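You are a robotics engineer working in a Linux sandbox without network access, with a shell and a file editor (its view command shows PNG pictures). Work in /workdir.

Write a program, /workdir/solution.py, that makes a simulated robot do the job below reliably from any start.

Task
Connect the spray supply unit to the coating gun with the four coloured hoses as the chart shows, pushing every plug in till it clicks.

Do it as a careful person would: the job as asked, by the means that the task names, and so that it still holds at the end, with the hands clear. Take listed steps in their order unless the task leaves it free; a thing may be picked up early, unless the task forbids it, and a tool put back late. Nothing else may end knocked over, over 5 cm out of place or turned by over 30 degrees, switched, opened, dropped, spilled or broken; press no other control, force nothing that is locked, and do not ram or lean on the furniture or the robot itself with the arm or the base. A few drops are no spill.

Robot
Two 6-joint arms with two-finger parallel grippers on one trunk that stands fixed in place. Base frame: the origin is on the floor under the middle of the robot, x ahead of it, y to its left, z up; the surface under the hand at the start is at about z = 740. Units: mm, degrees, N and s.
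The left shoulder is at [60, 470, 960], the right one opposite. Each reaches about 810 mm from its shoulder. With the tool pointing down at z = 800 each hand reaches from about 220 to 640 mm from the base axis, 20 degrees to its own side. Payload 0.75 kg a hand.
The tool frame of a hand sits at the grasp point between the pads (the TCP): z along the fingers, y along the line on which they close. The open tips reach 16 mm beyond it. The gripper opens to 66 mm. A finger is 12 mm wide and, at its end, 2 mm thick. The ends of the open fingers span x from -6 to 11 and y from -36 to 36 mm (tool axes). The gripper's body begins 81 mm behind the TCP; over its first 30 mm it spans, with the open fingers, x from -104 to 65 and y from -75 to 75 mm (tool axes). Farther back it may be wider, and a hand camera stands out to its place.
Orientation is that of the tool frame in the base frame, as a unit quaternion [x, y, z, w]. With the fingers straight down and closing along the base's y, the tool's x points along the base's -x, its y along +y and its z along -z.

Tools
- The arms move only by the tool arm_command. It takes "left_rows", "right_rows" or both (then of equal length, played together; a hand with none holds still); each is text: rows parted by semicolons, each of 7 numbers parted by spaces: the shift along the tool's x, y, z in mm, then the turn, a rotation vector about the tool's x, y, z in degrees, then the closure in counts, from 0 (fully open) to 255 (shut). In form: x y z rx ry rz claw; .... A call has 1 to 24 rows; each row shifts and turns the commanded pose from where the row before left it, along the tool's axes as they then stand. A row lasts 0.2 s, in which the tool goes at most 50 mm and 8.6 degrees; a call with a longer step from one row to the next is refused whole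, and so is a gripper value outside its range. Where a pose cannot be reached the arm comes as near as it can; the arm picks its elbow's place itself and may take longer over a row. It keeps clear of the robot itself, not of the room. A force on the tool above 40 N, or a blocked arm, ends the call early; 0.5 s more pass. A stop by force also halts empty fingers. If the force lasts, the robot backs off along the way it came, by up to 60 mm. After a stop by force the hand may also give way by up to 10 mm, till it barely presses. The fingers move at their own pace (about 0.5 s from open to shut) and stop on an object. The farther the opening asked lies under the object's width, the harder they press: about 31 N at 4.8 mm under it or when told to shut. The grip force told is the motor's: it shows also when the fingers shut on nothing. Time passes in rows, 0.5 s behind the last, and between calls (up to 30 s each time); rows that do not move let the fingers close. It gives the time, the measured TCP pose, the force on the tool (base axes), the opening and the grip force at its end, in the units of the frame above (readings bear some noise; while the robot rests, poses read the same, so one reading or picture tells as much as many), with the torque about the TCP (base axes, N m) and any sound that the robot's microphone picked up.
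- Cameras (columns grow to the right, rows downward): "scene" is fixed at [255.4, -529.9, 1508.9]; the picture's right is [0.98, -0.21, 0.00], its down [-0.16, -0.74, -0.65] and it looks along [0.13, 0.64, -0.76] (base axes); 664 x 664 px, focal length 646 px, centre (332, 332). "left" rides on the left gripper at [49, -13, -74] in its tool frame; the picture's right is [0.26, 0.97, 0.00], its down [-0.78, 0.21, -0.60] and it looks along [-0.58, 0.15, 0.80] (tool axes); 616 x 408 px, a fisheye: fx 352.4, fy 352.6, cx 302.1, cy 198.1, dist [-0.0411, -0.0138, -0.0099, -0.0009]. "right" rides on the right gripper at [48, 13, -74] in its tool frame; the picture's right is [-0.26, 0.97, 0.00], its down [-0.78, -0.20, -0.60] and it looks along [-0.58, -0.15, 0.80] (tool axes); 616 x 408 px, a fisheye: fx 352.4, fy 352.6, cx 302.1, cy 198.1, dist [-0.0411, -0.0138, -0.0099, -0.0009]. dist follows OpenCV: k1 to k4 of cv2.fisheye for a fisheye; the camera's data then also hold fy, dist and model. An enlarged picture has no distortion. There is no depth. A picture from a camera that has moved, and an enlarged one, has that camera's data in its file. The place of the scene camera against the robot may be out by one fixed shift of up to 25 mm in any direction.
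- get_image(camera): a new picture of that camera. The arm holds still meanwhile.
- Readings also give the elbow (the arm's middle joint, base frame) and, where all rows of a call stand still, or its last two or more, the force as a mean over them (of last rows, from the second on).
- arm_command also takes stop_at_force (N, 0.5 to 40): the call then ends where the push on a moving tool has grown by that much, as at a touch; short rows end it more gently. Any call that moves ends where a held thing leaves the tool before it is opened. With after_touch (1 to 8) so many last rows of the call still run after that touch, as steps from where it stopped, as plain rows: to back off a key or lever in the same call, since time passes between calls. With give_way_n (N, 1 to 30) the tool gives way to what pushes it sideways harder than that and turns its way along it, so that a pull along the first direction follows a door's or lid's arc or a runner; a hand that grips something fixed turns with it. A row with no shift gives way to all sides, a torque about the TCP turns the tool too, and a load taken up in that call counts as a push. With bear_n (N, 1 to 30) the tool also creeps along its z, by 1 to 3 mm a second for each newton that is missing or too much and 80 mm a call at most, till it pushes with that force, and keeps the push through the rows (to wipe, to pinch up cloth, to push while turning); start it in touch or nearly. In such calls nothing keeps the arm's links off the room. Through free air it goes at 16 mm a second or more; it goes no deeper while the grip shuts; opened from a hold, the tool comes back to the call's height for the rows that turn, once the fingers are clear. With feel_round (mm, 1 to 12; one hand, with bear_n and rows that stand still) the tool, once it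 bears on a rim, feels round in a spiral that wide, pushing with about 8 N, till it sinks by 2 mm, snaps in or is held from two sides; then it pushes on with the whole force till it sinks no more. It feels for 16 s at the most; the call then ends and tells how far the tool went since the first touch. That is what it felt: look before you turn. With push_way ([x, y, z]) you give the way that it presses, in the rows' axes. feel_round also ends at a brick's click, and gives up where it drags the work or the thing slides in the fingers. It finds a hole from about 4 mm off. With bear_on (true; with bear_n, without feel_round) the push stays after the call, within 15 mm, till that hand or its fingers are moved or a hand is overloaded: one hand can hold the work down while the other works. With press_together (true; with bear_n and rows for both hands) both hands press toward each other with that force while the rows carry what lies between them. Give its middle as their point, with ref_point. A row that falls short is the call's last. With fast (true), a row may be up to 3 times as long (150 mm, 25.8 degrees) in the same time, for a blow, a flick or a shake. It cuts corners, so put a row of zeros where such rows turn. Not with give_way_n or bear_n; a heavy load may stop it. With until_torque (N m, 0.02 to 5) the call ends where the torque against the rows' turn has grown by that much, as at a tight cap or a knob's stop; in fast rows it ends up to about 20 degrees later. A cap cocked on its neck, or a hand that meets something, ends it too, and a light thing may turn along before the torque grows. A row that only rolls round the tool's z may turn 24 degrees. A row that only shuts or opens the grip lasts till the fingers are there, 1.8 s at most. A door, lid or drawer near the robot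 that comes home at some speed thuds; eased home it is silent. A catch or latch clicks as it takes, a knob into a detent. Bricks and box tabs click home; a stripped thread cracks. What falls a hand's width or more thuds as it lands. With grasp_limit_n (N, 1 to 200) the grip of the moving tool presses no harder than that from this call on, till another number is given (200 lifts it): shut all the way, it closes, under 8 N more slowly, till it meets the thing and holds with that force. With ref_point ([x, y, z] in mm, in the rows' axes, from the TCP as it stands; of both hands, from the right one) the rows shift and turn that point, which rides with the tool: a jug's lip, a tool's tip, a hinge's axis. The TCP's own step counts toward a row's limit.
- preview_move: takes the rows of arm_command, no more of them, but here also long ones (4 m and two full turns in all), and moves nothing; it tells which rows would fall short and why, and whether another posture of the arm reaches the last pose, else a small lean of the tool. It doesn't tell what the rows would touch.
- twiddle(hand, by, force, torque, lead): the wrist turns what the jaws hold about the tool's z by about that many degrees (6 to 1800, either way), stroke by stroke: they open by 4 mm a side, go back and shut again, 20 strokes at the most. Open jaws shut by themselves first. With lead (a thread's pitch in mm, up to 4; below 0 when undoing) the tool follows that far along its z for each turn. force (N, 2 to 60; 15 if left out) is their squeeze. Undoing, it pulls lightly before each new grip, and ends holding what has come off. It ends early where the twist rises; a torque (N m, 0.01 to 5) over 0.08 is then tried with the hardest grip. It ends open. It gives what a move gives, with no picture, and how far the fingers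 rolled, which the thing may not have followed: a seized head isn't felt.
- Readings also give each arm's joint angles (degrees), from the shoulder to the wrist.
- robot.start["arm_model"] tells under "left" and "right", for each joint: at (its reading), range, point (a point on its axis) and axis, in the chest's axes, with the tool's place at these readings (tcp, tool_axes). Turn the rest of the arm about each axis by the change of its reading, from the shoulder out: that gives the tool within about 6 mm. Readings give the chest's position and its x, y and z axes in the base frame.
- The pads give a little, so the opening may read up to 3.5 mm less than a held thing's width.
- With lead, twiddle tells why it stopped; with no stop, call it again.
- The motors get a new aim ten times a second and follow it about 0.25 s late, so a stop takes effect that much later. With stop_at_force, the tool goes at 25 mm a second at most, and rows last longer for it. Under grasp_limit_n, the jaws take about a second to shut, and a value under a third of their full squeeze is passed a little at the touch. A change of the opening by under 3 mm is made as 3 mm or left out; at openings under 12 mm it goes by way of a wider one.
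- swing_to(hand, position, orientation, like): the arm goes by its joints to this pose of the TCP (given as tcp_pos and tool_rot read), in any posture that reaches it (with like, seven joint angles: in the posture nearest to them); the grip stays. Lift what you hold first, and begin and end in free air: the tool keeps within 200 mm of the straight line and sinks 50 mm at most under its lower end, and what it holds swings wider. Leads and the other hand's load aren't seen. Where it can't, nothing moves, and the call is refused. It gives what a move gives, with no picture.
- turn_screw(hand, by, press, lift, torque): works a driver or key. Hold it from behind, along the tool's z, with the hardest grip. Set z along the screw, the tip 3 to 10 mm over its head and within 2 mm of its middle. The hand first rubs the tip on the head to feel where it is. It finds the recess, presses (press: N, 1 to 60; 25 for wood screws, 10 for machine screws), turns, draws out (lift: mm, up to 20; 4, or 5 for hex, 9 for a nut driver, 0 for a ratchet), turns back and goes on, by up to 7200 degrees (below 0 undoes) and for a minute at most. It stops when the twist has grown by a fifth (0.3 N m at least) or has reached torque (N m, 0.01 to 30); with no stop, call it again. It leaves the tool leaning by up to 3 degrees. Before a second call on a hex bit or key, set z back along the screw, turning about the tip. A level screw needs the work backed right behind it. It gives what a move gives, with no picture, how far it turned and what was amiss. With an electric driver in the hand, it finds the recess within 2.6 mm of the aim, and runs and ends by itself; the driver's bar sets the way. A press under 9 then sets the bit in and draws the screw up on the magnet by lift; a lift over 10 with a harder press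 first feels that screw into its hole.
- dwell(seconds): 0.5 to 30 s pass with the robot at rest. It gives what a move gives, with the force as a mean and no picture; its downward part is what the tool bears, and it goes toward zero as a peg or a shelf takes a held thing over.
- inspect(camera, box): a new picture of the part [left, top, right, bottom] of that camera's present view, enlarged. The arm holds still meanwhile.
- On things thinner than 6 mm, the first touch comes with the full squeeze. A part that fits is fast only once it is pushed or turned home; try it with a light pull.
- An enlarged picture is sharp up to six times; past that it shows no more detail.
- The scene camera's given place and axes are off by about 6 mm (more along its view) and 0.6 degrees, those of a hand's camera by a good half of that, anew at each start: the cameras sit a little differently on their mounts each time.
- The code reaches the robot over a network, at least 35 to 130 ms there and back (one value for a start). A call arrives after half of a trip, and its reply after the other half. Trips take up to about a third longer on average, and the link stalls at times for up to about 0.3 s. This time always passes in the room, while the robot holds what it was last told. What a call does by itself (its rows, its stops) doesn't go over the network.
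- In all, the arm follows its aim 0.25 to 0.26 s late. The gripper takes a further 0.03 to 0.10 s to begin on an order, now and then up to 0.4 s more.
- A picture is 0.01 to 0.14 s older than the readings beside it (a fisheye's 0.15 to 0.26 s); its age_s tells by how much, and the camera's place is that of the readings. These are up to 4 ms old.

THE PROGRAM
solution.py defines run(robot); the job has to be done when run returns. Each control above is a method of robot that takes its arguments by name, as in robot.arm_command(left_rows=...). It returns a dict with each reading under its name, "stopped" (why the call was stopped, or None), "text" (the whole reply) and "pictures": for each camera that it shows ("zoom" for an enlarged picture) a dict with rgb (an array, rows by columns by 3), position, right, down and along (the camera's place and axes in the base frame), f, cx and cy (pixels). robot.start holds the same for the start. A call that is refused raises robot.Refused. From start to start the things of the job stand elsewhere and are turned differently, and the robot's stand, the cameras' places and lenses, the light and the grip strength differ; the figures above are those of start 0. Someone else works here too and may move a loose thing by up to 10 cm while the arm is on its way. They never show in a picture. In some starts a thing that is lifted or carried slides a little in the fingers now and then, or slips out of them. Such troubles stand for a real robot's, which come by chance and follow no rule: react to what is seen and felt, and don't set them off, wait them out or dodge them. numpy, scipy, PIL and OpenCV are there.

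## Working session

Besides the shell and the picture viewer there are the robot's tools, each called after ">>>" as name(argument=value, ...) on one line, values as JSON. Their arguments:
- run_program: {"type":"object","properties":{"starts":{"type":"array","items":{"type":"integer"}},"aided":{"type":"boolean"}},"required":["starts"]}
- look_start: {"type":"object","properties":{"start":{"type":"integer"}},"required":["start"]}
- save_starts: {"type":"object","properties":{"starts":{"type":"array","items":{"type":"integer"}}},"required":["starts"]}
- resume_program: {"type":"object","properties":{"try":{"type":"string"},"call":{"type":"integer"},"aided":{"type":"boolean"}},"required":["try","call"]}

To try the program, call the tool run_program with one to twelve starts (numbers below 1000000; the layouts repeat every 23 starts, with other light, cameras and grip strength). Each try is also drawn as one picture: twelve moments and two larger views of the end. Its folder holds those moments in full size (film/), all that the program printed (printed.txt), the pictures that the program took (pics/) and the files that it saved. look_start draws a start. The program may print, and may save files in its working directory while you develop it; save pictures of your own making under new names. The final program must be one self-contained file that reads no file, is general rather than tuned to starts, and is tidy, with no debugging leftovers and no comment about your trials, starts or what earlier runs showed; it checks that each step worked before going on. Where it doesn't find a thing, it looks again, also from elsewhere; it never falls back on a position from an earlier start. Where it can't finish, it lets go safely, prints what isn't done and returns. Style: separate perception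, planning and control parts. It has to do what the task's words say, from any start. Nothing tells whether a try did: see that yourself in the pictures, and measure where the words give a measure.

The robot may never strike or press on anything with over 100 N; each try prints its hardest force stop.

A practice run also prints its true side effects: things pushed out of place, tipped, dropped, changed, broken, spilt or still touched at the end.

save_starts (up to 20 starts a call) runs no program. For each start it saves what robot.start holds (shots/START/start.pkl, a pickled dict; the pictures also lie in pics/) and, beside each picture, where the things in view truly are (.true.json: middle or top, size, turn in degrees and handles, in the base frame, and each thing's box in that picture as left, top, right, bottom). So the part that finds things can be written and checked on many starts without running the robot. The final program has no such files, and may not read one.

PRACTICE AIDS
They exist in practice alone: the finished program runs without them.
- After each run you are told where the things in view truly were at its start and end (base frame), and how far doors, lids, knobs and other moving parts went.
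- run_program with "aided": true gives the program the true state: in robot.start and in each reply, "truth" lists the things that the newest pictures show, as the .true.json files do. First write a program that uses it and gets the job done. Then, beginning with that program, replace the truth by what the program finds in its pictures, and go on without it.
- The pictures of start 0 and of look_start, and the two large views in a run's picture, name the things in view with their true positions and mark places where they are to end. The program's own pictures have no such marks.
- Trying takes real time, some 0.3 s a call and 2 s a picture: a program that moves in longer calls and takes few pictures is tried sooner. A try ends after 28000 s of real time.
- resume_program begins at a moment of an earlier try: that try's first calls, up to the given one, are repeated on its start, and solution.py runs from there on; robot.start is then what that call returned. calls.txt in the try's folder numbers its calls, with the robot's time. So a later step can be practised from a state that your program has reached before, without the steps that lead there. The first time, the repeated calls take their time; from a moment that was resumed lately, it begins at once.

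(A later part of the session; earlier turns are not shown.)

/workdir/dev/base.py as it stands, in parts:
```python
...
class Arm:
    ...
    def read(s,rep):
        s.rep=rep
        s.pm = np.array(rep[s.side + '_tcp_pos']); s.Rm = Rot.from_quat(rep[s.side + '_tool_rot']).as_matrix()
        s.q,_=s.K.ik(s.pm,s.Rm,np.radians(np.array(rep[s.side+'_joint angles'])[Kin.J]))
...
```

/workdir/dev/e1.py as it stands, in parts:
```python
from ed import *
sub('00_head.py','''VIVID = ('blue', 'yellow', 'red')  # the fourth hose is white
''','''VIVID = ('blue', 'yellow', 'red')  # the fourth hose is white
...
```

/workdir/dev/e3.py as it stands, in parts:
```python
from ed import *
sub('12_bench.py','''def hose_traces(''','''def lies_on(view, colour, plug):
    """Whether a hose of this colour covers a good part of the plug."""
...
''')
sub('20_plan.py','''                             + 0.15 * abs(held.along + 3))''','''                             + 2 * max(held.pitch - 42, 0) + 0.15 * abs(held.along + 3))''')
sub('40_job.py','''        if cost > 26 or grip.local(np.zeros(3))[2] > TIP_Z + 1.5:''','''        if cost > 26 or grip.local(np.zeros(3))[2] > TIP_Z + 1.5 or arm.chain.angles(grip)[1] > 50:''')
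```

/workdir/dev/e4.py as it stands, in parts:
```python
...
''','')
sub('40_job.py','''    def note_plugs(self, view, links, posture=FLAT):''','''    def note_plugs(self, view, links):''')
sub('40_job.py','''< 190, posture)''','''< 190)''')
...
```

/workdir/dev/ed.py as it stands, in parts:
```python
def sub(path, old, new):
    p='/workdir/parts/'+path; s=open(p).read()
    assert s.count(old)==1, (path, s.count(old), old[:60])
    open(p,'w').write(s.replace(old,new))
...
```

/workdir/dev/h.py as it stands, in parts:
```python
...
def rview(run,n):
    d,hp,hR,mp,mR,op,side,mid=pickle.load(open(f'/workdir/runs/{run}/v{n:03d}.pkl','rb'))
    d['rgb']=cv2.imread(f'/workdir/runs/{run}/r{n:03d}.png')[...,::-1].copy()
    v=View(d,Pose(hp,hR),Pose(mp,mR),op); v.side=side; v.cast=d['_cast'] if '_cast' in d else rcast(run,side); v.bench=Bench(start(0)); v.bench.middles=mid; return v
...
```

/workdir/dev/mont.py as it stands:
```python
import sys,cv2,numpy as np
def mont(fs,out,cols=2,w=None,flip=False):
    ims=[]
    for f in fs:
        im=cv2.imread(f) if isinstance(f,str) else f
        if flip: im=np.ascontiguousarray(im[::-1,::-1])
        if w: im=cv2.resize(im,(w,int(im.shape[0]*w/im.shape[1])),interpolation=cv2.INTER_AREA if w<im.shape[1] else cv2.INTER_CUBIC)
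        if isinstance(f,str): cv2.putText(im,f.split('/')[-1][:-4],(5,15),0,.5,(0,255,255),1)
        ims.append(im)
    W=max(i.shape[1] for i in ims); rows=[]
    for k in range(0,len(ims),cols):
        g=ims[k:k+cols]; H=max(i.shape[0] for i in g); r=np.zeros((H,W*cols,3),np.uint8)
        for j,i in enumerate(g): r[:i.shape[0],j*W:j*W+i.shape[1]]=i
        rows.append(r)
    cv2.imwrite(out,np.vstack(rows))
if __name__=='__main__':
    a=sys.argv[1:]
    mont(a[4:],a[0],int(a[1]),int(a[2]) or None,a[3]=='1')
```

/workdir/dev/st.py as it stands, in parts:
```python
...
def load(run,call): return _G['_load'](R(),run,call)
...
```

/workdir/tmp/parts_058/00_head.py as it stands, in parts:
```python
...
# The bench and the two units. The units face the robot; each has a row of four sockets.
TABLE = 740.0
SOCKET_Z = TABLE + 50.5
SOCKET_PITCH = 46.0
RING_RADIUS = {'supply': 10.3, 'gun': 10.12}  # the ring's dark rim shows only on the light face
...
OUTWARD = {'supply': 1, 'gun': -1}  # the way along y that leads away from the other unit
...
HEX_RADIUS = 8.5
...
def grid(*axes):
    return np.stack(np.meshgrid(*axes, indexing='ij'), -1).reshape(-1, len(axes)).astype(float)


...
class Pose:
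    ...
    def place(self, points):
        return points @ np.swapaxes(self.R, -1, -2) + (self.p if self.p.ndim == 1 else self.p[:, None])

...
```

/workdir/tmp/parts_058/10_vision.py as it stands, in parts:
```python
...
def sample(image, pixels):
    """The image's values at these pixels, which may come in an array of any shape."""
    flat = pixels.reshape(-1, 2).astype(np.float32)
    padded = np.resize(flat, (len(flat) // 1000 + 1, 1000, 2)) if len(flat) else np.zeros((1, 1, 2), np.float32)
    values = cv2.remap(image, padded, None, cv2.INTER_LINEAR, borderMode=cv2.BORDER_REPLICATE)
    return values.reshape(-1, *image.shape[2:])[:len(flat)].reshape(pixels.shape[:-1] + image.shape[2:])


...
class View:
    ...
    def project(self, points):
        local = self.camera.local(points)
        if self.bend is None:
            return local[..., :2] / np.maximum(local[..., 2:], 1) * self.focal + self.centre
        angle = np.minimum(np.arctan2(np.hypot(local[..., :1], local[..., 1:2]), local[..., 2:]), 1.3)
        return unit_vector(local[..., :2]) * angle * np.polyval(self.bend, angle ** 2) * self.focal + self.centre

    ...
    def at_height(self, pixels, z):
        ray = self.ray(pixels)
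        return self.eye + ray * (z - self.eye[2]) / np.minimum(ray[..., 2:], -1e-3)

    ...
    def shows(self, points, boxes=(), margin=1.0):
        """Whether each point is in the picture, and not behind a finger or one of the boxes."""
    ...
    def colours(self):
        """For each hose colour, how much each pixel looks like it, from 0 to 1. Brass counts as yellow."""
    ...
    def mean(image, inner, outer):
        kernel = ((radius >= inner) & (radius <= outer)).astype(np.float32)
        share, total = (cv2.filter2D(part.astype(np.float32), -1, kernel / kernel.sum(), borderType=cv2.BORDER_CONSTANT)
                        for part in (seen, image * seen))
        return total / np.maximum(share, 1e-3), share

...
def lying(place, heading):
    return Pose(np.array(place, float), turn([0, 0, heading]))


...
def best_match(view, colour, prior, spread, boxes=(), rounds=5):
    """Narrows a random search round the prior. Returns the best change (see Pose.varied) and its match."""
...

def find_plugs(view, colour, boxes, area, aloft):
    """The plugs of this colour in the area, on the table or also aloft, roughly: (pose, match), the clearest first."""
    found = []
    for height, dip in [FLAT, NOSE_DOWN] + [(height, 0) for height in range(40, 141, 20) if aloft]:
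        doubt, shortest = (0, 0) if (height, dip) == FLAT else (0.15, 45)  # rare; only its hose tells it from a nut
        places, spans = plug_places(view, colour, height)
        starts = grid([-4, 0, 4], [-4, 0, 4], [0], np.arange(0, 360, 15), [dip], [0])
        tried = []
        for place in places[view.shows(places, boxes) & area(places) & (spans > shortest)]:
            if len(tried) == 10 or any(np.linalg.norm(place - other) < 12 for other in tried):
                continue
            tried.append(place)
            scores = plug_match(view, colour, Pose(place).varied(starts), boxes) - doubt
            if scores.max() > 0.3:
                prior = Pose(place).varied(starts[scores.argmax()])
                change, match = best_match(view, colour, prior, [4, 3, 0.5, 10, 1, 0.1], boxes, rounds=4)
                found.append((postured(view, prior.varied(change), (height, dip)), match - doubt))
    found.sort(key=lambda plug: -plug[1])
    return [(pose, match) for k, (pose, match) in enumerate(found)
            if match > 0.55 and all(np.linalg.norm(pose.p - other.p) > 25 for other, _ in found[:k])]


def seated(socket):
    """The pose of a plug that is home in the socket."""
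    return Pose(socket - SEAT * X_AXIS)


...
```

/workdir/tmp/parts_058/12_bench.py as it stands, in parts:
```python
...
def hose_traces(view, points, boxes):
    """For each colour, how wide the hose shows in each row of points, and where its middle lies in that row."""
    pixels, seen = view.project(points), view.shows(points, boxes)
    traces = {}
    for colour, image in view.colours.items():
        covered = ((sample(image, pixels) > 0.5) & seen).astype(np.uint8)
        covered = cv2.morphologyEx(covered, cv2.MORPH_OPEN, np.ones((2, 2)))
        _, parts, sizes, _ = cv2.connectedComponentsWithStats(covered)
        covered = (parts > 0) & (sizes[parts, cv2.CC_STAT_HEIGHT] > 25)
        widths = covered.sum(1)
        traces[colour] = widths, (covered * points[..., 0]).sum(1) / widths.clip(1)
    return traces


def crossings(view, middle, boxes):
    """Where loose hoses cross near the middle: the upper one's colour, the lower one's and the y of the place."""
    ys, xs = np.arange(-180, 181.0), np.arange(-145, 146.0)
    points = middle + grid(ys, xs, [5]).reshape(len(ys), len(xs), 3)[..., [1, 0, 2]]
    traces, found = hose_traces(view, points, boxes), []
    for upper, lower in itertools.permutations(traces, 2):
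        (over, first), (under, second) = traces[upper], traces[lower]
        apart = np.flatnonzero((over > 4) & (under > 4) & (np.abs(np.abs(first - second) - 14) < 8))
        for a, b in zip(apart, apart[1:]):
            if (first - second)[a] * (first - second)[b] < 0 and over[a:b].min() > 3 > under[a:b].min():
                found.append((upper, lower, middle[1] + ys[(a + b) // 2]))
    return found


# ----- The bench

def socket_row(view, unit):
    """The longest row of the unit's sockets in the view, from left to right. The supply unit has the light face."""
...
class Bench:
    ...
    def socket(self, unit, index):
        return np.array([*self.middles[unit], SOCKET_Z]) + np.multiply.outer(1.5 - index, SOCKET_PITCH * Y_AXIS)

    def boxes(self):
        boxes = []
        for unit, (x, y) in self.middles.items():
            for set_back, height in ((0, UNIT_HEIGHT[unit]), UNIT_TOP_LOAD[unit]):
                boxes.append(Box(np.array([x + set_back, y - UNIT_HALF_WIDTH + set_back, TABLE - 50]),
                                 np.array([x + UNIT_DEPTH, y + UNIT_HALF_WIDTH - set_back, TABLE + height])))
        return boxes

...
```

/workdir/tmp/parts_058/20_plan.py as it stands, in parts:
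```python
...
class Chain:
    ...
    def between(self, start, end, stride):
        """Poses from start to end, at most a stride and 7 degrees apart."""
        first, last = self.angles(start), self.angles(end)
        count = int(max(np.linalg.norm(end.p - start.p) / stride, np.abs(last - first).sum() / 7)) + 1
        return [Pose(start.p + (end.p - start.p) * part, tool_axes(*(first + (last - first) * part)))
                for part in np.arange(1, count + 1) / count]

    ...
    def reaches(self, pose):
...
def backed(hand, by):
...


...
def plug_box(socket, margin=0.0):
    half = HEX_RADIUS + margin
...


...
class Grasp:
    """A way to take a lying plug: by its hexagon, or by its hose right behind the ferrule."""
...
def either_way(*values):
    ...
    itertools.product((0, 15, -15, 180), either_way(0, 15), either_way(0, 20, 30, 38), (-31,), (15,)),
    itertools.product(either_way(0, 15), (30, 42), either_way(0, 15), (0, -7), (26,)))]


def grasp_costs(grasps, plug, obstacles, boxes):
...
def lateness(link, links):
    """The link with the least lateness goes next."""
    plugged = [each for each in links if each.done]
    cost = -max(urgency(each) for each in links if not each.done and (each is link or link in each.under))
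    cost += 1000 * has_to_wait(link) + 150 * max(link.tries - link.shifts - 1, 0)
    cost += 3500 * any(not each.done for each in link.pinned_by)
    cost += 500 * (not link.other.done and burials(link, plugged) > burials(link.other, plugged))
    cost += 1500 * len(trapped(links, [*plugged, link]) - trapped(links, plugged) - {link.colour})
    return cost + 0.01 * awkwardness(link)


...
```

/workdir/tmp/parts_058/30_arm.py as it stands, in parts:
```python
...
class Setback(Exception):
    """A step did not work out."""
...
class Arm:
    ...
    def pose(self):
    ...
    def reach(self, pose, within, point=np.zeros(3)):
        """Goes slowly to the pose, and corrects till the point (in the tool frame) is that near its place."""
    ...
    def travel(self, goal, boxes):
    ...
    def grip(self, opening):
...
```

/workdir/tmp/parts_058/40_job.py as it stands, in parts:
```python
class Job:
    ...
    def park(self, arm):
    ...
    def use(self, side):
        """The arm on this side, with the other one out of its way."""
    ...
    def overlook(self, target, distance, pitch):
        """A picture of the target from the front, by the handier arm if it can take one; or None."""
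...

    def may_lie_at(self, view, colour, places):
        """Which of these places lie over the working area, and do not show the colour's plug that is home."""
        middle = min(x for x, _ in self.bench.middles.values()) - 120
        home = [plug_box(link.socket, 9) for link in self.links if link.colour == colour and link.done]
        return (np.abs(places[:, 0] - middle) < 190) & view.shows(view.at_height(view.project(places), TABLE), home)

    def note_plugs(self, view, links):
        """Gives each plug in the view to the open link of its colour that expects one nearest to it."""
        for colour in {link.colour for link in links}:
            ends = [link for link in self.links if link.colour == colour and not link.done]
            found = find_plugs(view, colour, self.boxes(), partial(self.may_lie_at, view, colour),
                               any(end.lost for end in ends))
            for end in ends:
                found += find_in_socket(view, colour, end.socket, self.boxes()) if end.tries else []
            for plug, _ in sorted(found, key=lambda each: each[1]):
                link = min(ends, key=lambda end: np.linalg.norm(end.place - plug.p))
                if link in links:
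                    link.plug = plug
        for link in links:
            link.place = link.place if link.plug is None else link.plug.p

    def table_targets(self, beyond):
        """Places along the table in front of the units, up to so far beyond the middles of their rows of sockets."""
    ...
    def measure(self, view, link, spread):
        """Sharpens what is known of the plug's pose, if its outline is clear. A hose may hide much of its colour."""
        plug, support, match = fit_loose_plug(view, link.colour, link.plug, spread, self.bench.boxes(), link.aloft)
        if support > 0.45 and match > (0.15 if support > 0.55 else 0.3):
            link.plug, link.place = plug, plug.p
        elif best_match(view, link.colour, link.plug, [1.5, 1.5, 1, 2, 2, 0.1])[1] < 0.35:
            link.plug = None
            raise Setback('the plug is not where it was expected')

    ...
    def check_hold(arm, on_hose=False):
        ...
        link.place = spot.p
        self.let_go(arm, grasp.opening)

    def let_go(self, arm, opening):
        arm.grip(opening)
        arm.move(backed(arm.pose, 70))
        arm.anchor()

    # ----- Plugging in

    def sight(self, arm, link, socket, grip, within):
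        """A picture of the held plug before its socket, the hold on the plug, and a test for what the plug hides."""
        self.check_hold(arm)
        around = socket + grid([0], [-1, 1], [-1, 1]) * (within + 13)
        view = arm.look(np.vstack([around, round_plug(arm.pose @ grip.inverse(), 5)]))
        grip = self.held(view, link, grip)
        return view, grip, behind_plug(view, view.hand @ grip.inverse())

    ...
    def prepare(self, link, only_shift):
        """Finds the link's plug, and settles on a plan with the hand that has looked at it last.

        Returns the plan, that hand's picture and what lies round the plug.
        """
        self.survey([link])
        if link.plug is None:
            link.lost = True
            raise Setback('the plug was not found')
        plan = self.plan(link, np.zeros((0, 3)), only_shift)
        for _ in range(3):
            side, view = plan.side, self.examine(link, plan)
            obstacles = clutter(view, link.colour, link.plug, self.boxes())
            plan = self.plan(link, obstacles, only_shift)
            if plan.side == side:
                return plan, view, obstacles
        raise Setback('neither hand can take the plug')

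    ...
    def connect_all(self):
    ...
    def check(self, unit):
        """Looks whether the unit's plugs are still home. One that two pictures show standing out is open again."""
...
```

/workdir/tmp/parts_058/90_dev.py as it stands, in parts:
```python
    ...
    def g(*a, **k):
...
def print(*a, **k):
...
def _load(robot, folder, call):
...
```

```bash
cd /workdir/runs && grep "v4[3-9] yellow\|v5[0-9] yellow\|v6[0-9] yellow\|PRINT" 055_start1130/log.txt | cut -c1-190 | head -24; grep "v7[0-9] yellow\|v8[0-9] yellow\|PRINT" 055_start1131/log.txt | cut -c1-190 | head -14; python ../dev/mont.py ../tmp/m.png 3 560 0 055_start1130/v046.jpg 055_start1130/v047.jpg 055_start1130/v051.jpg 055_start1131/v074.jpg 055_start1131/v075.jpg 055_start1131/r075.png
```

```text
 92.1 #46   found v46 yellow [290.3 240.4 748.5] head -75 match 0.69 
 92.1 #47   fit_plug v47 yellow [290.2 241.4 750.4] head -79.6 tilt 2.2 moved [-0.   1.   1.9] inhand [-53.3  19.9  86.8] pitch 7.8 sup 0.22 match 0.71 
 92.1 #47   fit_plug v47 yellow [290.2 241.4 750.4] head -79.6 tilt 2.2 moved [-0.   1.   1.9] inhand [-53.3  19.9  86.8] pitch 7.8 sup 0.22 match 0.71 
 92.1 #47   fit_plug v47 yellow [290.7 241.8 755.5] head -80.9 tilt -19.3 moved [-0.5  3.6  1.5] inhand [-52.8  19.5  81.7] pitch 29.3 sup 0.35 match 0.69 
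 92.1 #47   fit_plug v47 yellow [291.6 236.8 756.1] head -80.6 tilt -10.7 moved [-0.2 -0.1 -0.9] inhand [-47.8  18.6  82. ] pitch 20.7 sup 0.25 match 0.63 
 92.1 #47   fit_plug v47 yellow [292.3 236.4 767.2] head -80.0 tilt -3.5 moved [-1.2  3.5  0.2] inhand [-45.5  17.7  71.2] pitch 13.5 sup 0.34 match 0.64 
105.1 #51   fit_plug v51 yellow [290.2 250.3 749. ] head -78.3 tilt -3.6 moved [-0.1  9.9  0.5] inhand [10.8 -1.9 41.2] pitch 33.5 sup 0.36 match 0.70 
105.1 #51   fit_plug v51 yellow [290.2 250.3 749. ] head -78.3 tilt -3.6 moved [-0.1  9.9  0.5] inhand [10.8 -1.9 41.2] pitch 33.5 sup 0.36 match 0.70 
105.1 #51   fit_plug v51 yellow [291.4 246.8 748.6] head -72.6 tilt -27.6 moved [ 3.5  0.1 -5.4] inhand [ 7.8 -1.7 43.3] pitch 57.7 sup 0.28 match 0.75 
105.1 #51   fit_plug v51 yellow [289.9 250.9 749.8] head -76.8 tilt -14.4 moved [ 3.2  0.7 -7.2] inhand [11.  -2.  40.1] pitch 44.4 sup 0.35 match 0.77 
105.1 #51   fit_plug v51 yellow [285.4 263.9 757.6] head -73.9 tilt -15.6 moved [ 3.1  2.  -9.4] inhand [18.9 -2.7 26.4] pitch 45.7 sup 0.31 match 0.70 
115.4 #58 PRINT yellow hose to socket 2 of the supply unit: the left arm was stopped: stopped in row 3 (left hand): the force on the tool passed its limit at 47 N (the readings are from afte
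118.8 #61   found v61 yellow [289.6 252.6 748.5] head 101 match 0.95 
118.8 #62   fit_plug v62 yellow [289.  256.2 751.8] head 100.4 tilt -0.3 moved [-0.6  3.5  3.3] inhand [-50.7  20.5  78.5] pitch 10.4 sup 0.73 match 0.91 
130.1 #66   fit_plug v66 yellow [288.  251.8 750.5] head 100.5 tilt -0.5 moved [-1.  -4.4 -1.2] inhand [ 5.3 -2.5 42. ] pitch 23.1 sup 0.80 match 0.95 
127.2 #71   found v71 yellow [300.1  -4.4 748.5] head -100 match 0.95 
132.8 #74   found v74 yellow [301.2  -0.7 748.5] head 81 match 0.68 
132.8 #75   fit_plug v75 yellow [300.7  -2.1 749.8] head 79.8 tilt 3.1 moved [-0.5 -1.3  1.3] inhand [-55.5  16.5  67.4] pitch 7.3 sup 0.29 match 0.70 
132.8 #75   fit_plug v75 yellow [300.7  -2.1 749.8] head 79.8 tilt 3.2 moved [-0.5 -1.3  1.3] inhand [-55.5  16.5  67.4] pitch 7.3 sup 0.29 match 0.70 
132.8 #75   fit_plug v75 yellow [300.4   3.7 755.5] head 72.7 tilt -22.5 moved [0.3 1.7 1.5] inhand [-48.8  16.2  62.9] pitch 32.5 sup 0.44 match 0.68 
132.8 #75   fit_plug v75 yellow [300.2   3.7 756.5] head 75.9 tilt -11.5 moved [ 0.7  0.3 -0.5] inhand [-48.7  16.   62. ] pitch 21.7 sup 0.44 match 0.69 
132.8 #75   fit_plug v75 yellow [297.7   8.5 769.4] head 75.1 tilt -13.0 moved [0.1 0.3 2.4] inhand [-41.5  13.3  50.2] pitch 23.2 sup 0.37 match 0.66 
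145.1 #79   fit_plug v79 yellow [297.   -8.1 755.6] head 79.1 tilt -0.6 moved [-4.1 -7.4  7.1] inhand [ 2.9 -1.2 38.5] pitch 15.9 sup 0.82 match 0.52 
153.7 #87   fit_plug v87 yellow [289.2 -18.2 802.7] head 77.1 tilt -5.1 moved [ 2.6  1.4 -3.7] inhand [-3.6 -1.6 14.4] pitch 20.7 sup 0.31 match 0.60 
153.7 #87   fit_plug v87 yellow [288.3 -18.7 804.8] head 76.7 tilt -15.3 moved [ 1.7  1.  -1.6] inhand [-3.6 -1.2 12.1] pitch 30.9 sup 0.31 match 0.60 
153.7 #87   fit_plug v87 yellow [288.7 -16.6 800.7] head 78.8 tilt 4.1 moved [ 2.1  3.  -5.7] inhand [-4.6 -0.5 16.5] pitch 11.4 sup 0.38 match 0.67 
153.7 #87   fit_plug v87 yellow [288.  -17.5 803.9] head 78.5 tilt -28.4 moved [ 1.4  2.1 -2.5] inhand [-4.4 -0.6 13.1] pitch 43.4 sup 0.39 match 0.65 
153.7 #87   fit_plug v87 yellow [289.4 -14.5 804.5] head 79.8 tilt 21.9 moved [ 2.8  5.1 -1.8] inhand [-7.7 -1.4 13.5] pitch -6.3 sup 0.25 match 0.64 
172.2 #98 PRINT yellow hose to socket 1 of the gun unit: the left arm did not get to its place
```

View /workdir/tmp/m.png

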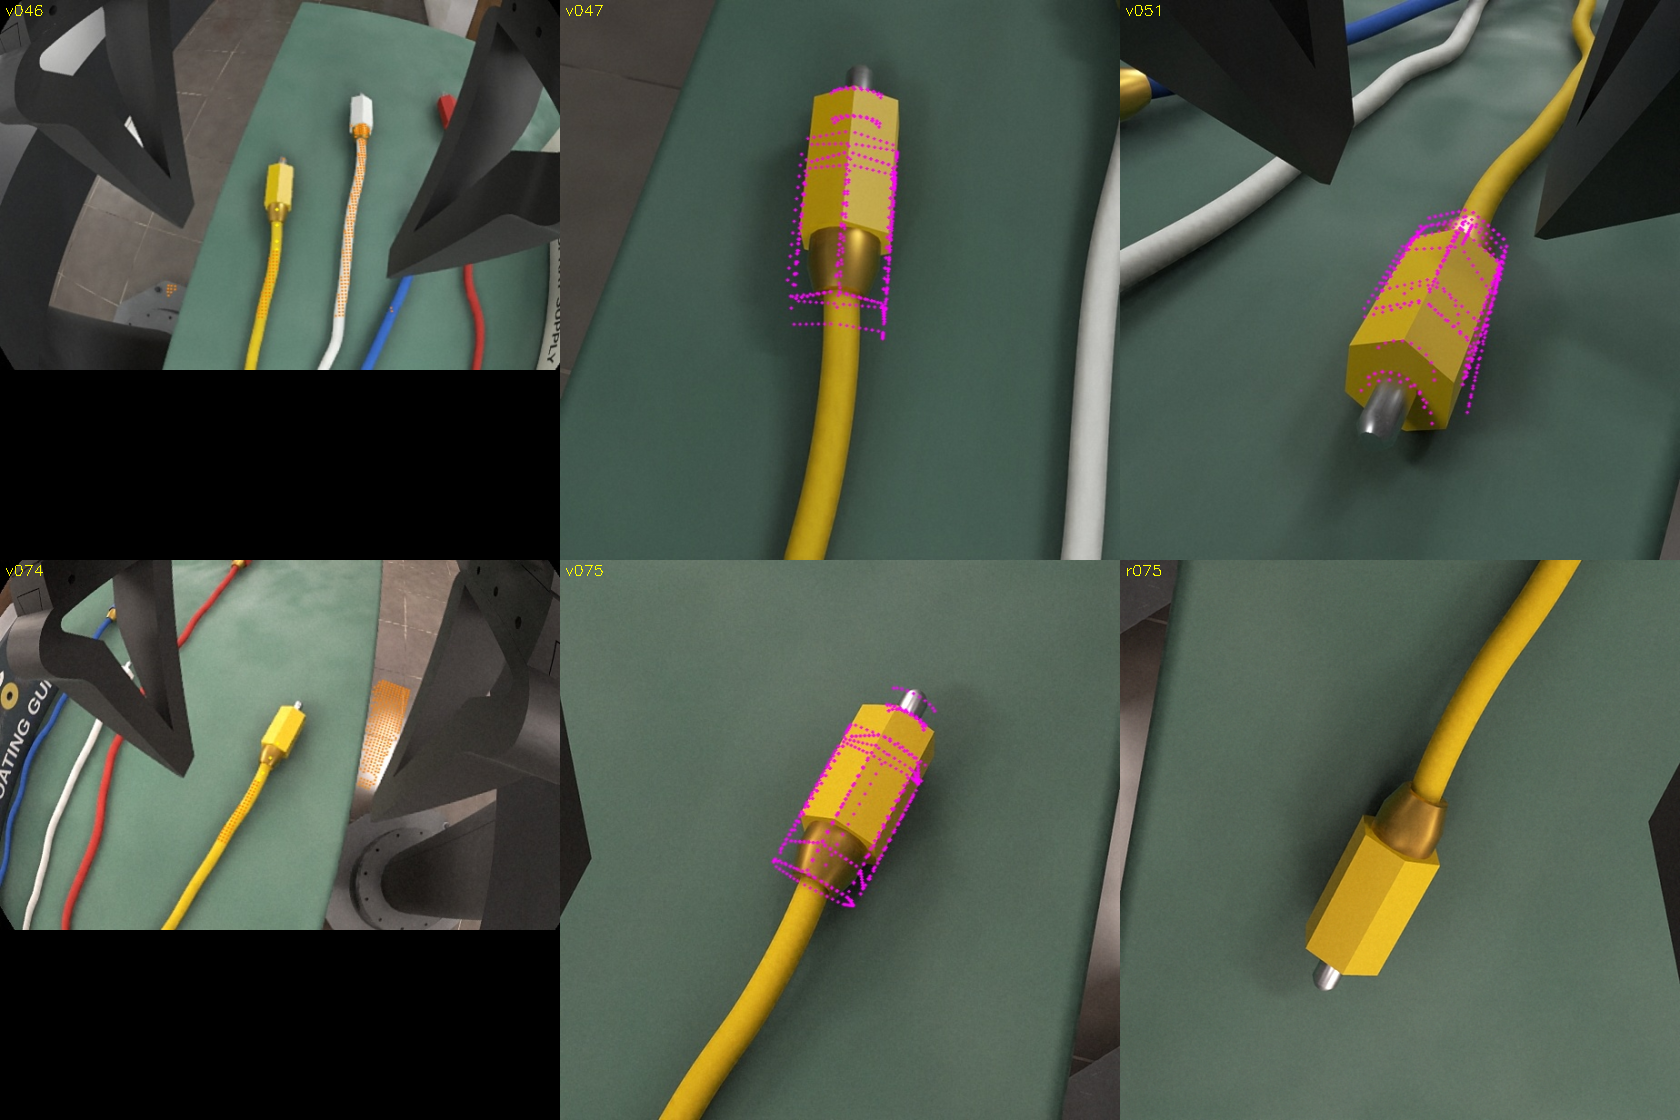

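```bash
cd /workdir/dev && cat h.py ed.py | head -70; grep -h "found v" ../runs/05[0-8]_*/log.txt | awk '{m=$NF; c=$5; if (m<0.8) low[c]++; n[c]++} END {for (c in n) print c, n[c], low[c]}'
```

```text
"""dev helpers: load the parts as one namespace"""
import sys,glob,pickle,json,time
sys.path.insert(0,'/workdir/dev')
for _f in sorted(glob.glob('/workdir/parts/[0-8]*.py')): exec(compile(open(_f).read(),_f,'exec'),globals())
from mont import mont
np.set_printoptions(suppress=True,precision=2,linewidth=220)
def rpose(rep,side): return Pose(np.array(rep[side+'_tcp_pos'],float),Rotation.from_quat(rep[side+'_tool_rot']).as_matrix())
def campose(d): return Pose(np.array(d['position'],float),Rotation.from_matrix(np.array([d['right'],d['down'],d['along']]).T).as_matrix())
def start(s): return pickle.load(open(f'/workdir/shots/{s}/start.pkl','rb'))
def sview(st,side):
    h=rpose(st,side); d=st['pictures'][side]; return View(d,h,h.inverse()@campose(d),st[side+'_opening'])
def dots(im,uv,col=(255,0,255),r=1.3):
    for u in np.reshape(uv,(-1,2)):
        if np.abs(u).max()<5000: cv2.circle(im,(int(round(u[0]*16)),int(round(u[1]*16))),int(r*16),col,-1,cv2.LINE_AA,4)
    return im
def bgr(v): return v.picture['rgb'][...,::-1].copy()
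def rview(run,n):
    d,hp,hR,mp,mR,op,side,mid=pickle.load(open(f'/workdir/runs/{run}/v{n:03d}.pkl','rb'))
    d['rgb']=cv2.imread(f'/workdir/runs/{run}/r{n:03d}.png')[...,::-1].copy()
    v=View(d,Pose(hp,hR),Pose(mp,mR),op); v.side=side; v.cast=d['_cast'] if '_cast' in d else rcast(run,side); v.bench=Bench(start(0)); v.bench.middles=mid; return v
import functools
@functools.cache
def rcast(run,side): return colour_cast(sview(pickle.load(open(f'/workdir/runs/{run}/start.pkl','rb')),side))
def sub(path, old, new):
    p='/workdir/parts/'+path; s=open(p).read()
    assert s.count(old)==1, (path, s.count(old), old[:60])
    open(p,'w').write(s.replace(old,new))
def between(path, start, end, new):
    p='/workdir/parts/'+path; s=open(p).read()
    assert s.count(start)==1, (path, s.count(start), start[:60])
    a=s.index(start); b=s.index(end,a+len(start)) if end else len(s)
    open(p,'w').write(s[:a]+new+s[b:])
red 638 33
yellow 522 26
white 553 26
blue 686 79
```

```bash
cd /workdir/dev && cat > t64.py <<'E'
from h import *
import re, inspect as I
src=open('/workdir/parts/10_vision.py').read()
f=src[src.index('def find_plugs'):src.index('def seated')]
exec(f.replace('find_plugs','find_new').replace('grid([-4, 0, 4], [-4, 0, 4], [0], np.arange(0, 360, 15)','grid(np.arange(-8, 9, 4), np.arange(-8, 9, 4), [0], np.arange(0, 360, 15)'))
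cases=[]
for fn in sorted(glob.glob('/workdir/runs/05[1258]_*/log.txt')):
    for l in open(fn):
        m=re.search(r'found v(\d+) (\w+) \[(.*?)\] head (\S+) match ([\d.]+)',l)
        if m and float(m[5])<0.85 and m[2]=='yellow' and '1160' not in fn: cases.append((fn.split('/')[3],int(m[1]),m[2]))
for run,n,c in dict.fromkeys(cases):
    v=rview(run,n); mid=min(x for x,_ in v.bench.middles.values())-120
    area=lambda p: np.abs(p[:,0]-mid)<190
    out=[]
    for fn in (find_plugs,find_new):
        t=time.time(); r=fn(v,c,v.bench.boxes(),area,False)
        out.append(' '.join('(%.0f %.0f h%.0f m%.2f)'%(*p.p[:2],p.heading,m) for p,m in r)+' %.1fs'%(time.time()-t))
    print(run,n,c,'|',out[0],'|',out[1])
E
python t64.py
```

```text
051_start1108 67 yellow | (299 -1 h-99 m0.94) (376 496 h89 m0.70) 0.7s | (299 -1 h-99 m0.94) (376 496 h89 m0.70) 0.7s
051_start1118 30 yellow | (300 -208 h-82 m0.81) (251 284 h98 m0.62) 0.9s | (300 -208 h-82 m0.81) (253 286 h97 m0.80) 1.1s
052_start1114 30 yellow | (322 -171 h-86 m0.95) (290 336 h98 m0.84) 0.7s | (322 -171 h-86 m0.95) (290 336 h98 m0.84) 0.9s
052_start1115 92 yellow | (426 475 h73 m0.81) 0.5s | (426 475 h73 m0.81) 0.6s
052_start1121 38 yellow | (356 204 h60 m0.83) 0.5s | (356 204 h60 m0.83) 0.6s
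052_start1121 234 yellow | (305 220 h85 m0.84) 0.5s | (305 220 h85 m0.84) 0.6s
052_start1121 296 yellow | (383 161 h57 m0.72) 0.3s | (383 161 h57 m0.72) 0.3s
052_start1121 317 yellow | (384 161 h56 m0.71) 0.5s | (384 161 h56 m0.71) 0.6s
052_start1121 338 yellow | (384 162 h57 m0.71) 0.5s | (384 162 h57 m0.71) 0.6s
052_start1121 359 yellow | (384 160 h55 m0.67) 0.3s | (384 160 h55 m0.67) 0.3s
052_start1121 370 yellow | (494 -42 h15 m0.67) 0.5s | (491 -42 h16 m0.62) 0.6s
052_start1121 373 yellow | (494 -58 h10 m0.58) 0.4s | (494 -58 h10 m0.58) 0.5s
052_start1121 494 yellow | (400 152 h43 m0.88) (488 199 h-1 m0.61) 0.7s | (400 152 h43 m0.88) (487 199 h2 m0.64) 0.8s
055_start1130 46 yellow | (290 240 h-75 m0.69) 0.5s | (287 255 h103 m0.92) 0.6s
055_start1131 74 yellow | (301 -1 h81 m0.68) 0.5s | (299 -10 h-100 m0.95) 0.6s
055_start1131 100 yellow | (398 -84 h-118 m0.64) (436 5 h71 m0.60) 1.0s | (398 -84 h-118 m0.64) (436 5 h71 m0.60) 1.2s
055_start1131 103 yellow | (387 -101 h-123 m0.92) (436 5 h-63 m0.64) 1.0s | (387 -101 h-123 m0.92) (436 5 h-63 m0.64) 1.1s
055_start1141 32 yellow | (302 -199 h-81 m0.68) 0.6s | (302 -199 h-81 m0.68) 0.5s
055_start1167 34 yellow | (353 203 h58 m0.82) 0.5s | (353 203 h58 m0.82) 0.6s
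058_start1159 99 yellow | (346 444 h83 m0.80) 0.5s | (346 444 h83 m0.80) 0.5s
058_start1261 38 yellow | (259 -123 h-87 m0.95) (237 381 h93 m0.80) 0.9s | (259 -123 h-87 m0.95) (237 380 h93 m0.80) 1.1s
```

```bash
cd /workdir/dev && cat > t65.py <<'E'
from h import *
for run,n in (('058_start1160',231),('058_start1160',165),('058_start1160',367),('058_start1238',215),('058_start1150',34),('052_start1115',34),('052_start1115',37),('052_start1115',32)):
    try: v=rview(run,n)
    except Exception as e: print(run,n,'none'); continue
    face=v.bench.middles['supply'][0]
    xs=np.arange(face-320,face-150,1.); out=[]
    for y in v.eye[1]+np.arange(-120,121,40):
        p=grid(xs,[y],[TABLE]); c=sample(v.rgb,v.project(p)); g=(c[:,1]>1.12*c[:,0])&v.shows(p)
        out.append(xs[g.argmax()]-face if g.any() and v.shows(p)[0] else np.nan)
    print(run,n,'face %.0f'%face,v.eye,np.array(out))
E
python t65.py
```

```text
058_start1160 231 face 510 [ 300.93  237.05 1051.31] [  nan   nan   nan   nan   nan   nan -254.]
058_start1160 165 face 510 [ 237.12    5.36 1019.2 ] [  nan   nan   nan   nan   nan   nan -254.]
058_start1160 367 face 510 [ 208.32  289.86 1004.46] [  nan   nan   nan   nan   nan   nan -258.]
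058_start1238 215 face 461 [ 251.98  207.72 1051.84] [  nan   nan   nan   nan   nan   nan -254.]
058_start1150 34 face 503 [ 229.73  -10.87 1021.27] [-256.   nan   nan   nan   nan   nan   nan]
052_start1115 34 none
052_start1115 37 face 555 [221.65  45.24 982.61] [nan nan nan nan nan nan nan]
052_start1115 32 none
```

```bash
cd /workdir/dev && python - <<'E'
from ed import *
sub('10_vision.py', "        starts = grid([-4, 0, 4], [-4, 0, 4], [0], np.arange(0, 360, 15), [dip], [0])\n",
    "        starts = grid(np.arange(-8, 9, 4), np.arange(-8, 9, 4), [0], np.arange(0, 360, 15), [dip], [0])\n")
sub('00_head.py', "TABLE = 740.0\n", "TABLE = 740.0\nTABLE_DEPTH = 250.0  # in front of the units\n")
sub('12_bench.py', "        traces[colour] = widths, (covered * points[..., 0]).sum(1) / widths.clip(1)\n",
    "        traces[colour] = widths, (covered[..., None] * points).sum(1) / widths.clip(1)[:, None]\n")
sub('12_bench.py', """        apart = np.flatnonzero((over > 4) & (under > 4) & (np.abs(np.abs(first - second) - 14) < 8))
        for a, b in zip(apart, apart[1:]):
            if (first - second)[a] * (first - second)[b] < 0 and over[a:b].min() > 3 > under[a:b].min():
                found.append((upper, lower, middle[1] + ys[(a + b) // 2]))
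    return found
""", '''        gaps = (first - second)[:, 0]
        apart = np.flatnonzero((over > 4) & (under > 4) & (np.abs(np.abs(gaps) - 14) < 8))
        for a, b in zip(apart, apart[1:]):
            if gaps[a] * gaps[b] < 0 and over[a:b].min() > 3 > under[a:b].min():
                found.append((upper, lower, middle[1] + ys[(a + b) // 2]))
    return found


def overhang(view, colour, edge):
    """A pose along the colour's hose, on the table, if it runs over the front edge near this point; or None."""
    xs, ys = np.arange(6, 81.0), np.arange(-130, 131.0)
    widths, middles = hose_traces(view, edge + grid(xs, ys, [4]).reshape(len(xs), len(ys), 3), [])[colour]
    if widths.min() < 3 or widths.max() > 30 or sample(view.colours[colour], view.project(middles)).mean() < 0.8:
        return None
    way = middles[-25] - middles[-1]
    return lying([*middles[-13, :2], TABLE + HEX_RADIUS], np.degrees(np.arctan2(way[1], way[0])))
''')
sub('20_plan.py', """    itertools.product(either_way(0, 15), (30, 42), either_way(0, 15), (0, -7), (26,)))]
""", """    itertools.product(either_way(0, 15), (30, 42), either_way(0, 15), (0, -7), (26,)))]
FETCHING_GRASPS = [Grasp(skew, pitch, 0, 0, 26) for pitch in (0, -15, 15) for skew in (180, 0)]
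""")
sub('20_plan.py', """    cost += 3500 * any(not each.done for each in link.pinned_by)
""", """    cost += 3500 * any(not each.done for each in link.pinned_by)
    cost -= 200 * (link.shifts + link.other.shifts > 0)  # a hose that has been shifted lies on top of the others
""")
open('/workdir/parts/20_plan.py','a').write('''

def plan_fetch(chains, link, stretch):
    """How to take an overhanging hose at this stretch and hold it along the table: side, grasp, last pose; or None."""
    aside = np.linalg.norm((stretch.p - link.other.place)[:2]) - 70
    spot = lying([link.socket[0] - 110, link.other.place[1] + link.outward * aside, TABLE + 45], 90 * link.outward)
    chains = sorted(chains, key=lambda chain: np.linalg.norm(chain.shoulder - stretch.p))
    for grasp, chain in itertools.product(FETCHING_GRASPS, chains):
        if all(chain.reaches(backed(place @ grasp.hand, by)) for place in (stretch, spot) for by in (0, 70)):
            return chain.side, grasp, spot @ grasp.hand
    return None
''')
between('40_job.py', "    def may_lie_at(", "    def note_plugs(", '''    def may_lie_at(self, view, colour, places):
        """Which of these places lie over the working area, and away from the colour's plug that is home."""
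        middle = min(x for x, _ in self.bench.middles.values()) - 120
        likely = np.abs(places[:, 0] - middle) < 190
        for link in self.links:
            if link.colour == colour and link.done:
                likely &= view.shows(view.at_height(view.project(places), TABLE), [plug_box(link.socket, 9)])
                likely &= np.linalg.norm((places - link.socket)[:, :2], axis=1) > 90
        return likely

''')
sub('40_job.py', "        elif best_match(view, link.colour, link.plug, [1.5, 1.5, 1, 2, 2, 0.1])[1] < 0.35:",
    "        elif support < 0.3 or best_match(view, link.colour, link.plug, [1.5, 1.5, 1, 2, 2, 0.1])[1] < 0.35:")
sub('40_job.py', '''    # ----- Plugging in
''', '''    def fetch(self, link):
        """Looks along the table's front edge for the link's hose, and draws it in where it hangs over."""
        for target in self.table_targets(175)[::link.outward]:
            view = self.overlook(target, 330, -18)
            stretch = view and overhang(view, link.colour, np.array([link.socket[0] - TABLE_DEPTH, *target[1:]]))
            plan = stretch and plan_fetch(self.bench.chains.values(), link, stretch)
            if plan:
                side, grasp, drawn_in = plan
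                arm, hand = self.use(side), stretch @ grasp.hand
                arm.asked_opening = grasp.opening
                arm.travel(backed(hand, 36), self.boxes())
                try:
                    arm.reach(hand, 2.2)
                    arm.grip(0)
                    self.check_hold(arm, on_hose=True)
                    arm.travel(drawn_in, self.boxes())
                finally:
                    self.let_go(arm, grasp.opening)

    # ----- Plugging in
''')
sub('40_job.py', """            link.lost = True
            raise Setback('the plug was not found')
""", """            link.lost = True
            self.fetch(link)
            raise Setback('the plug was not found')
""")
E
cat > t66.py <<'E'
from h import *
import os,re
hits=0;n=0
for run in ['058_start1160','058_start1238','058_start1150','058_start1159','058_start1171']:
    for f in sorted(glob.glob(f'/workdir/runs/{run}/v*.pkl')):
        k=int(f[-7:-4]); d=pickle.load(open(f,'rb'))
        if d[0].get('model')!='fisheye' or k<30 or d[5]<60: continue
        v=rview(run,k); face=v.bench.middles['supply'][0]
        y=v.at_height(v.centre,TABLE)[1]; n+=1
        for c in v.colours:
            s=overhang(v,c,np.array([face-250,y,TABLE]))
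            if s: print(run,k,c,'y %.0f'%y,s.p,'%.0f'%s.heading)
print(n)
E
python t66.py
```

```text
058_start1160 177 yellow y 288 [327.59 277.07 748.5 ] -145
058_start1160 189 yellow y 229 [327.59 276.63 748.5 ] -147
058_start1160 191 yellow y 341 [327.59 267.63 748.5 ] -148
058_start1160 231 yellow y 287 [327.59 326.01 748.5 ] -163
058_start1160 345 yellow y 402 [327.59 314.67 748.5 ] -164
058_start1160 351 yellow y 401 [327.59 314.81 748.5 ] -165
058_start1160 353 yellow y 287 [327.59 325.39 748.5 ] -163
058_start1160 367 yellow y 339 [327.59 319.23 748.5 ] -169
058_start1160 379 yellow y 408 [327.59 314.49 748.5 ] -166
058_start1160 381 yellow y 289 [327.59 325.3  748.5 ] -164
058_start1160 395 yellow y 344 [327.59 318.77 748.5 ] -169
058_start1160 413 yellow y 403 [327.59 314.48 748.5 ] -165
058_start1160 415 yellow y 288 [327.59 325.8  748.5 ] -162
058_start1160 429 yellow y 344 [327.59 318.87 748.5 ] -168
058_start1160 447 yellow y 402 [327.59 314.15 748.5 ] -165
058_start1160 449 yellow y 286 [327.59 326.13 748.5 ] -165
058_start1160 463 yellow y 343 [327.59 319.29 748.5 ] -169
058_start1160 475 yellow y 394 [327.59 314.66 748.5 ] -165
058_start1160 477 yellow y 289 [327.59 325.77 748.5 ] -164
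058_start1160 491 yellow y 344 [327.59 319.14 748.5 ] -169
058_start1160 509 yellow y 403 [327.59 314.58 748.5 ] -165
058_start1160 511 yellow y 287 [327.59 325.77 748.5 ] -160
058_start1160 563 yellow y 291 [327.59 304.1  748.5 ] 180
058_start1160 579 yellow y 343 [327.59 299.88 748.5 ] 179
058_start1160 619 yellow y 288 [327.59 304.25 748.5 ] -179
058_start1160 621 yellow y 400 [327.59 294.79 748.5 ] -174
058_start1160 637 yellow y 340 [327.59 300.82 748.5 ] 179
058_start1160 655 yellow y 287 [327.59 302.95 748.5 ] -179
058_start1160 669 yellow y 343 [327.59 299.45 748.5 ] 179
297
```

```bash
cd /workdir/dev && python - <<'E'
from ed import *
between('12_bench.py', 'def overhang(', '\n\n# ----- The bench', '''def overhang(view, colour, edge):
    """Poses along the colour's hose, the outermost first, if it runs over the table's front edge near this point."""
    xs, ys = np.arange(6, 81.0), np.arange(-130, 131.0)
    widths, middles = hose_traces(view, edge + grid(xs, ys, [4]).reshape(len(xs), len(ys), 3), [])[colour]
    if widths.min() < 3 or widths.max() > 30 or sample(view.colours[colour], view.project(middles)).mean() < 0.8:
        return []
    ways = {row: middles[row - 12] - middles[row + 12] for row in (26, 44, 62)}
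    return [lying([*middles[row, :2], TABLE + HEX_RADIUS], np.degrees(np.arctan2(way[1], way[0])))
            for row, way in ways.items()]
''')
between('20_plan.py', 'def plan_fetch(', None, '''def plan_fetch(chains, link, stretches):
    """An arm that can take an overhanging hose at one of these stretches and turn it along the table; or None.

    Returns the side, and the hand's first and last pose.
    """
    for stretch, grasp in itertools.product(stretches, FETCHING_GRASPS):
        aside = np.linalg.norm((stretch.p - link.other.place)[:2]) - 70
        spot = lying([link.socket[0] - 110, link.other.place[1] + link.outward * aside, TABLE + 45], 90 * link.outward)
        hands = stretch @ grasp.hand, spot @ grasp.hand
        for chain in sorted(chains, key=lambda each: each.stretch(hands[0])):
            if all(chain.reaches(backed(hand, by)) for hand in hands for by in (0, 70)):
                return chain.side, *hands
    return None
''')
sub('20_plan.py', "Grasp(skew, pitch, 0, 0, 26) for pitch", "Grasp(skew, pitch, 0, 0, 30) for pitch")
between('40_job.py', '    def fetch(', '    # ----- Plugging in', '''    def fetch(self, link):
        """Looks along the table's front edge for the link's hose, and draws it in where it hangs over."""
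        for target in self.table_targets(175)[::link.outward]:
            view = self.overlook(target, 330, -18)
            edge = np.array([link.socket[0] - TABLE_DEPTH, *target[1:]])
            if view and (plan := plan_fetch(self.bench.chains.values(), link, overhang(view, link.colour, edge))):
                self.draw_in(*plan)

    def draw_in(self, side, hand, goal):
        arm, opening = self.use(side), FETCHING_GRASPS[0].opening
        arm.asked_opening = opening
        arm.travel(backed(hand, 36), self.boxes())
        try:
            arm.reach(hand, 2.2)
            arm.grip(0)
            self.check_hold(arm, on_hose=True)
            arm.travel(goal, self.boxes())
        finally:
            self.let_go(arm, opening)

''')
E
cat > ../parts/95_exp.py <<'E'


def experiment(robot):
    job, args = _load(robot, '058_start1160', 345)
    link = args[0]
    link.plug, link.tries = None, 0
    for l in job.links: l.pinned_by = set()
    link.lost = True
    job.fetch(link)
    job.connect_all()
    for unit in OUTWARD: job.check(unit)
    for arm in job.arms.values(): job.park(arm)
E
cd .. && dev/mk.sh && ls runs/058_start1160/s*.pkl
```

```text
2178 solution.py
runs/058_start1160/s043.pkl
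runs/058_start1160/s062.pkl
runs/058_start1160/s079.pkl
runs/058_start1160/s088.pkl
runs/058_start1160/s112.pkl
runs/058_start1160/s135.pkl
runs/058_start1160/s154.pkl
runs/058_start1160/s195.pkl
runs/058_start1160/s213.pkl
runs/058_start1160/s231.pkl
runs/058_start1160/s236.pkl
runs/058_start1160/s258.pkl
runs/058_start1160/s262.pkl
runs/058_start1160/s283.pkl
runs/058_start1160/s302.pkl
runs/058_start1160/s313.pkl
runs/058_start1160/s314.pkl
runs/058_start1160/s331.pkl
runs/058_start1160/s345.pkl
runs/058_start1160/s367.pkl
runs/058_start1160/s410.pkl
runs/058_start1160/s444.pkl
runs/058_start1160/s473.pkl
runs/058_start1160/s506.pkl
runs/058_start1160/s523.pkl
runs/058_start1160/s543.pkl
runs/058_start1160/s583.pkl
runs/058_start1160/s601.pkl
runs/058_start1160/s637.pkl
runs/058_start1160/s651.pkl
runs/058_start1160/start.pkl
```

>>> resume_program(try="058_start1160", call=345)

```text
start 1160: the program ran to its end; ended at 588 s after 11 calls; force stops 2, the hardest at 40 N; side effects: none; picture: runs/059_start1160/film.png
truly, at the start (base frame, mm): blue spray hose middle [413.0, 298.0, 745.0]; blue hose plug middle [355.0, 548.0, 747.0], turned 10.0 degrees; blue hose plug middle [484.0, 51.0, 747.0], turned -162.0 degrees; yellow spray hose middle [304.0, 84.0, 744.0]; yellow hose plug middle [288.0, 340.0, 747.0], turned 4.0 degrees; yellow hose plug middle [321.0, -172.0, 747.0], turned -175.0 degrees; red spray hose middle [404.0, 154.0, 744.0]; red hose plug middle [470.0, 402.0, 747.0], turned -15.0 degrees; red hose plug middle [377.0, -100.0, 747.0], turned -175.0 degrees; white spray hose middle [319.0, 267.0, 744.0]; white hose plug middle [289.0, 522.0, 747.0], turned 7.0 degrees; white hose plug middle [341.0, 11.0, 747.0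], turned -178.0 degrees; basket frame middle [492.0, -520.0, 788.0], turned -90.0 degrees; basket top plate middle [402.0, -350.0, 752.0], turned -90.0 degrees; glass basket tube middle [422.0, -673.0, 787.0], turned -90.0 degrees; brass basket nut middle [512.0, -380.0, 746.0], turned 90.0 degrees
truly, at the end (base frame, mm): blue spray hose middle [359.0, 248.0, 757.0]; blue hose plug middle [355.0, 492.0, 749.0], turned -9.0 degrees; blue hose plug middle [493.0, 77.0, 790.0], turned -91.0 degrees; yellow spray hose middle [284.0, 309.0, 707.0]; yellow hose plug middle [493.0, 367.0, 790.0], turned 94.0 degrees; yellow hose plug middle [183.0, 285.0, 507.0], turned -55.0 degrees; red spray hose middle [393.0, 199.0, 758.0]; red hose plug middle [465.0, 425.0, 749.0], turned -31.0 degrees; red hose plug middle [493.0, 31.0, 790.0], turned -90.0 degrees; white spray hose middle [374.0, 236.0, 771.0]; white hose plug middle [493.0, 277.0, 790.0], turned -93.0 degrees; white hose plug middle [494.0, 123.0, 790.0], turned -90.0 degrees; basket frame middle [492.0, -520.0, 788.0], turned -90.0 degrees; basket top plate middle [402.0, -350.0, 752.0], turned -90.0 degrees; tube draining board middle [452.0, -725.0, 751.0], turned -90.0 degrees
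Traceback (most recent call last):
  File "solution.py", line 2161, in run
    if 'experiment' in _G: experiment(robot)
                           ~~~~~~~~~~^^^^^^^
  File "solution.py", line 2175, in experiment
    job.fetch(link)
    ~~~~~~~~~^^^^^^
  File "solution.py", line 1759, in fetch
    self.draw_in(*plan)
    ~~~~~~~~~~~~^^^^^^^
  File "solution.py", line 1768, in draw_in
    self.check_hold(arm, on_hose=True)
    ~~~~~~~~~~~~~~~^^^^^^^^^^^^^^^^^^^
  File "solution.py", line 1726, in check_hold
    raise Setback(f'the fingers are {arm.opening:.0f} mm apart, so they do not hold the plug')
<run_path>.Setback: the fingers are 2 mm apart, so they do not hold the plug

real 28 s from 06:48:46, sim 588 s, 356 calls {'arm_command': array([ 8. , 21.6]), 'get_image': array([2. , 3.7]), 'swing_to': array([1. , 1.6])}
```

```bash
cd /workdir && cat runs/059_start1160/log.txt | cut -c1-200; cd runs/059_start1160; ls film v*.jpg; python ../../dev/mont.py ../../tmp/m.png 3 560 0 v*.jpg $(ls film/* | tail -4)
```

```text
574.2 #346   l move [324.8 464.7 959.8] [  0. -18.   0.] err [-0.2  1.4 -0.5] [ 0.1  0.5 -0. ] F [13.2 -1.4 -0.8] open 65.9
576.4 #348   l move [324.8 349.7 959.8] [  0. -18.   0.] err [ 1.6 -0.6 -1.7] [ 0.2 -0.2  0.2] F [-10.5   5.3  -3.5] open 65.9
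579.1 #350   l move [295.2 310.7 791.5] [17.4 -0.   0. ] err [-0.8  0.9  0.4] [ 0.1  0.4 -0.1] F [ 2.9 -0.8  7.1] open 29.9
580.7 #351   l move [295.2 310.7 755.5] [17.4 -0.   0. ] err [-0.8 -1.8  1.4] [-0.1  0.  -0. ] F [ 3.5 -1.  15.1] open 30.2
581.7 #352   l move [295.2 310.7 755.5] [17.4 -0.   0. ] err [-0.8 -1.4  1.3] [-0.3  0.1 -0. ] F [ 0.1 -8.8 16.4] open 29.5
583.1 #353   l grip 0 2.2
585.4 #354   l grip 30 30.2
586.8 #355   l move [294.6 311.3 827.1] [17.  -0.  -0.1] err [ 1.   0.8 -2.5] [0.4 0.  0.3] F [ -0.5   2.2 -10.9] open 30.2
587.7 #356   anchor moved [ 1.7 -0.6  3.6]
v347.jpg
v349.jpg

film:
00_0s.png
01_32s.png
02_64s.png
03_94s.png
04_119s.png
05_149s.png
06_187s.png
07_242s.png
08_306s.png
09_399s.png
10_491s.png
11_588s.png
```

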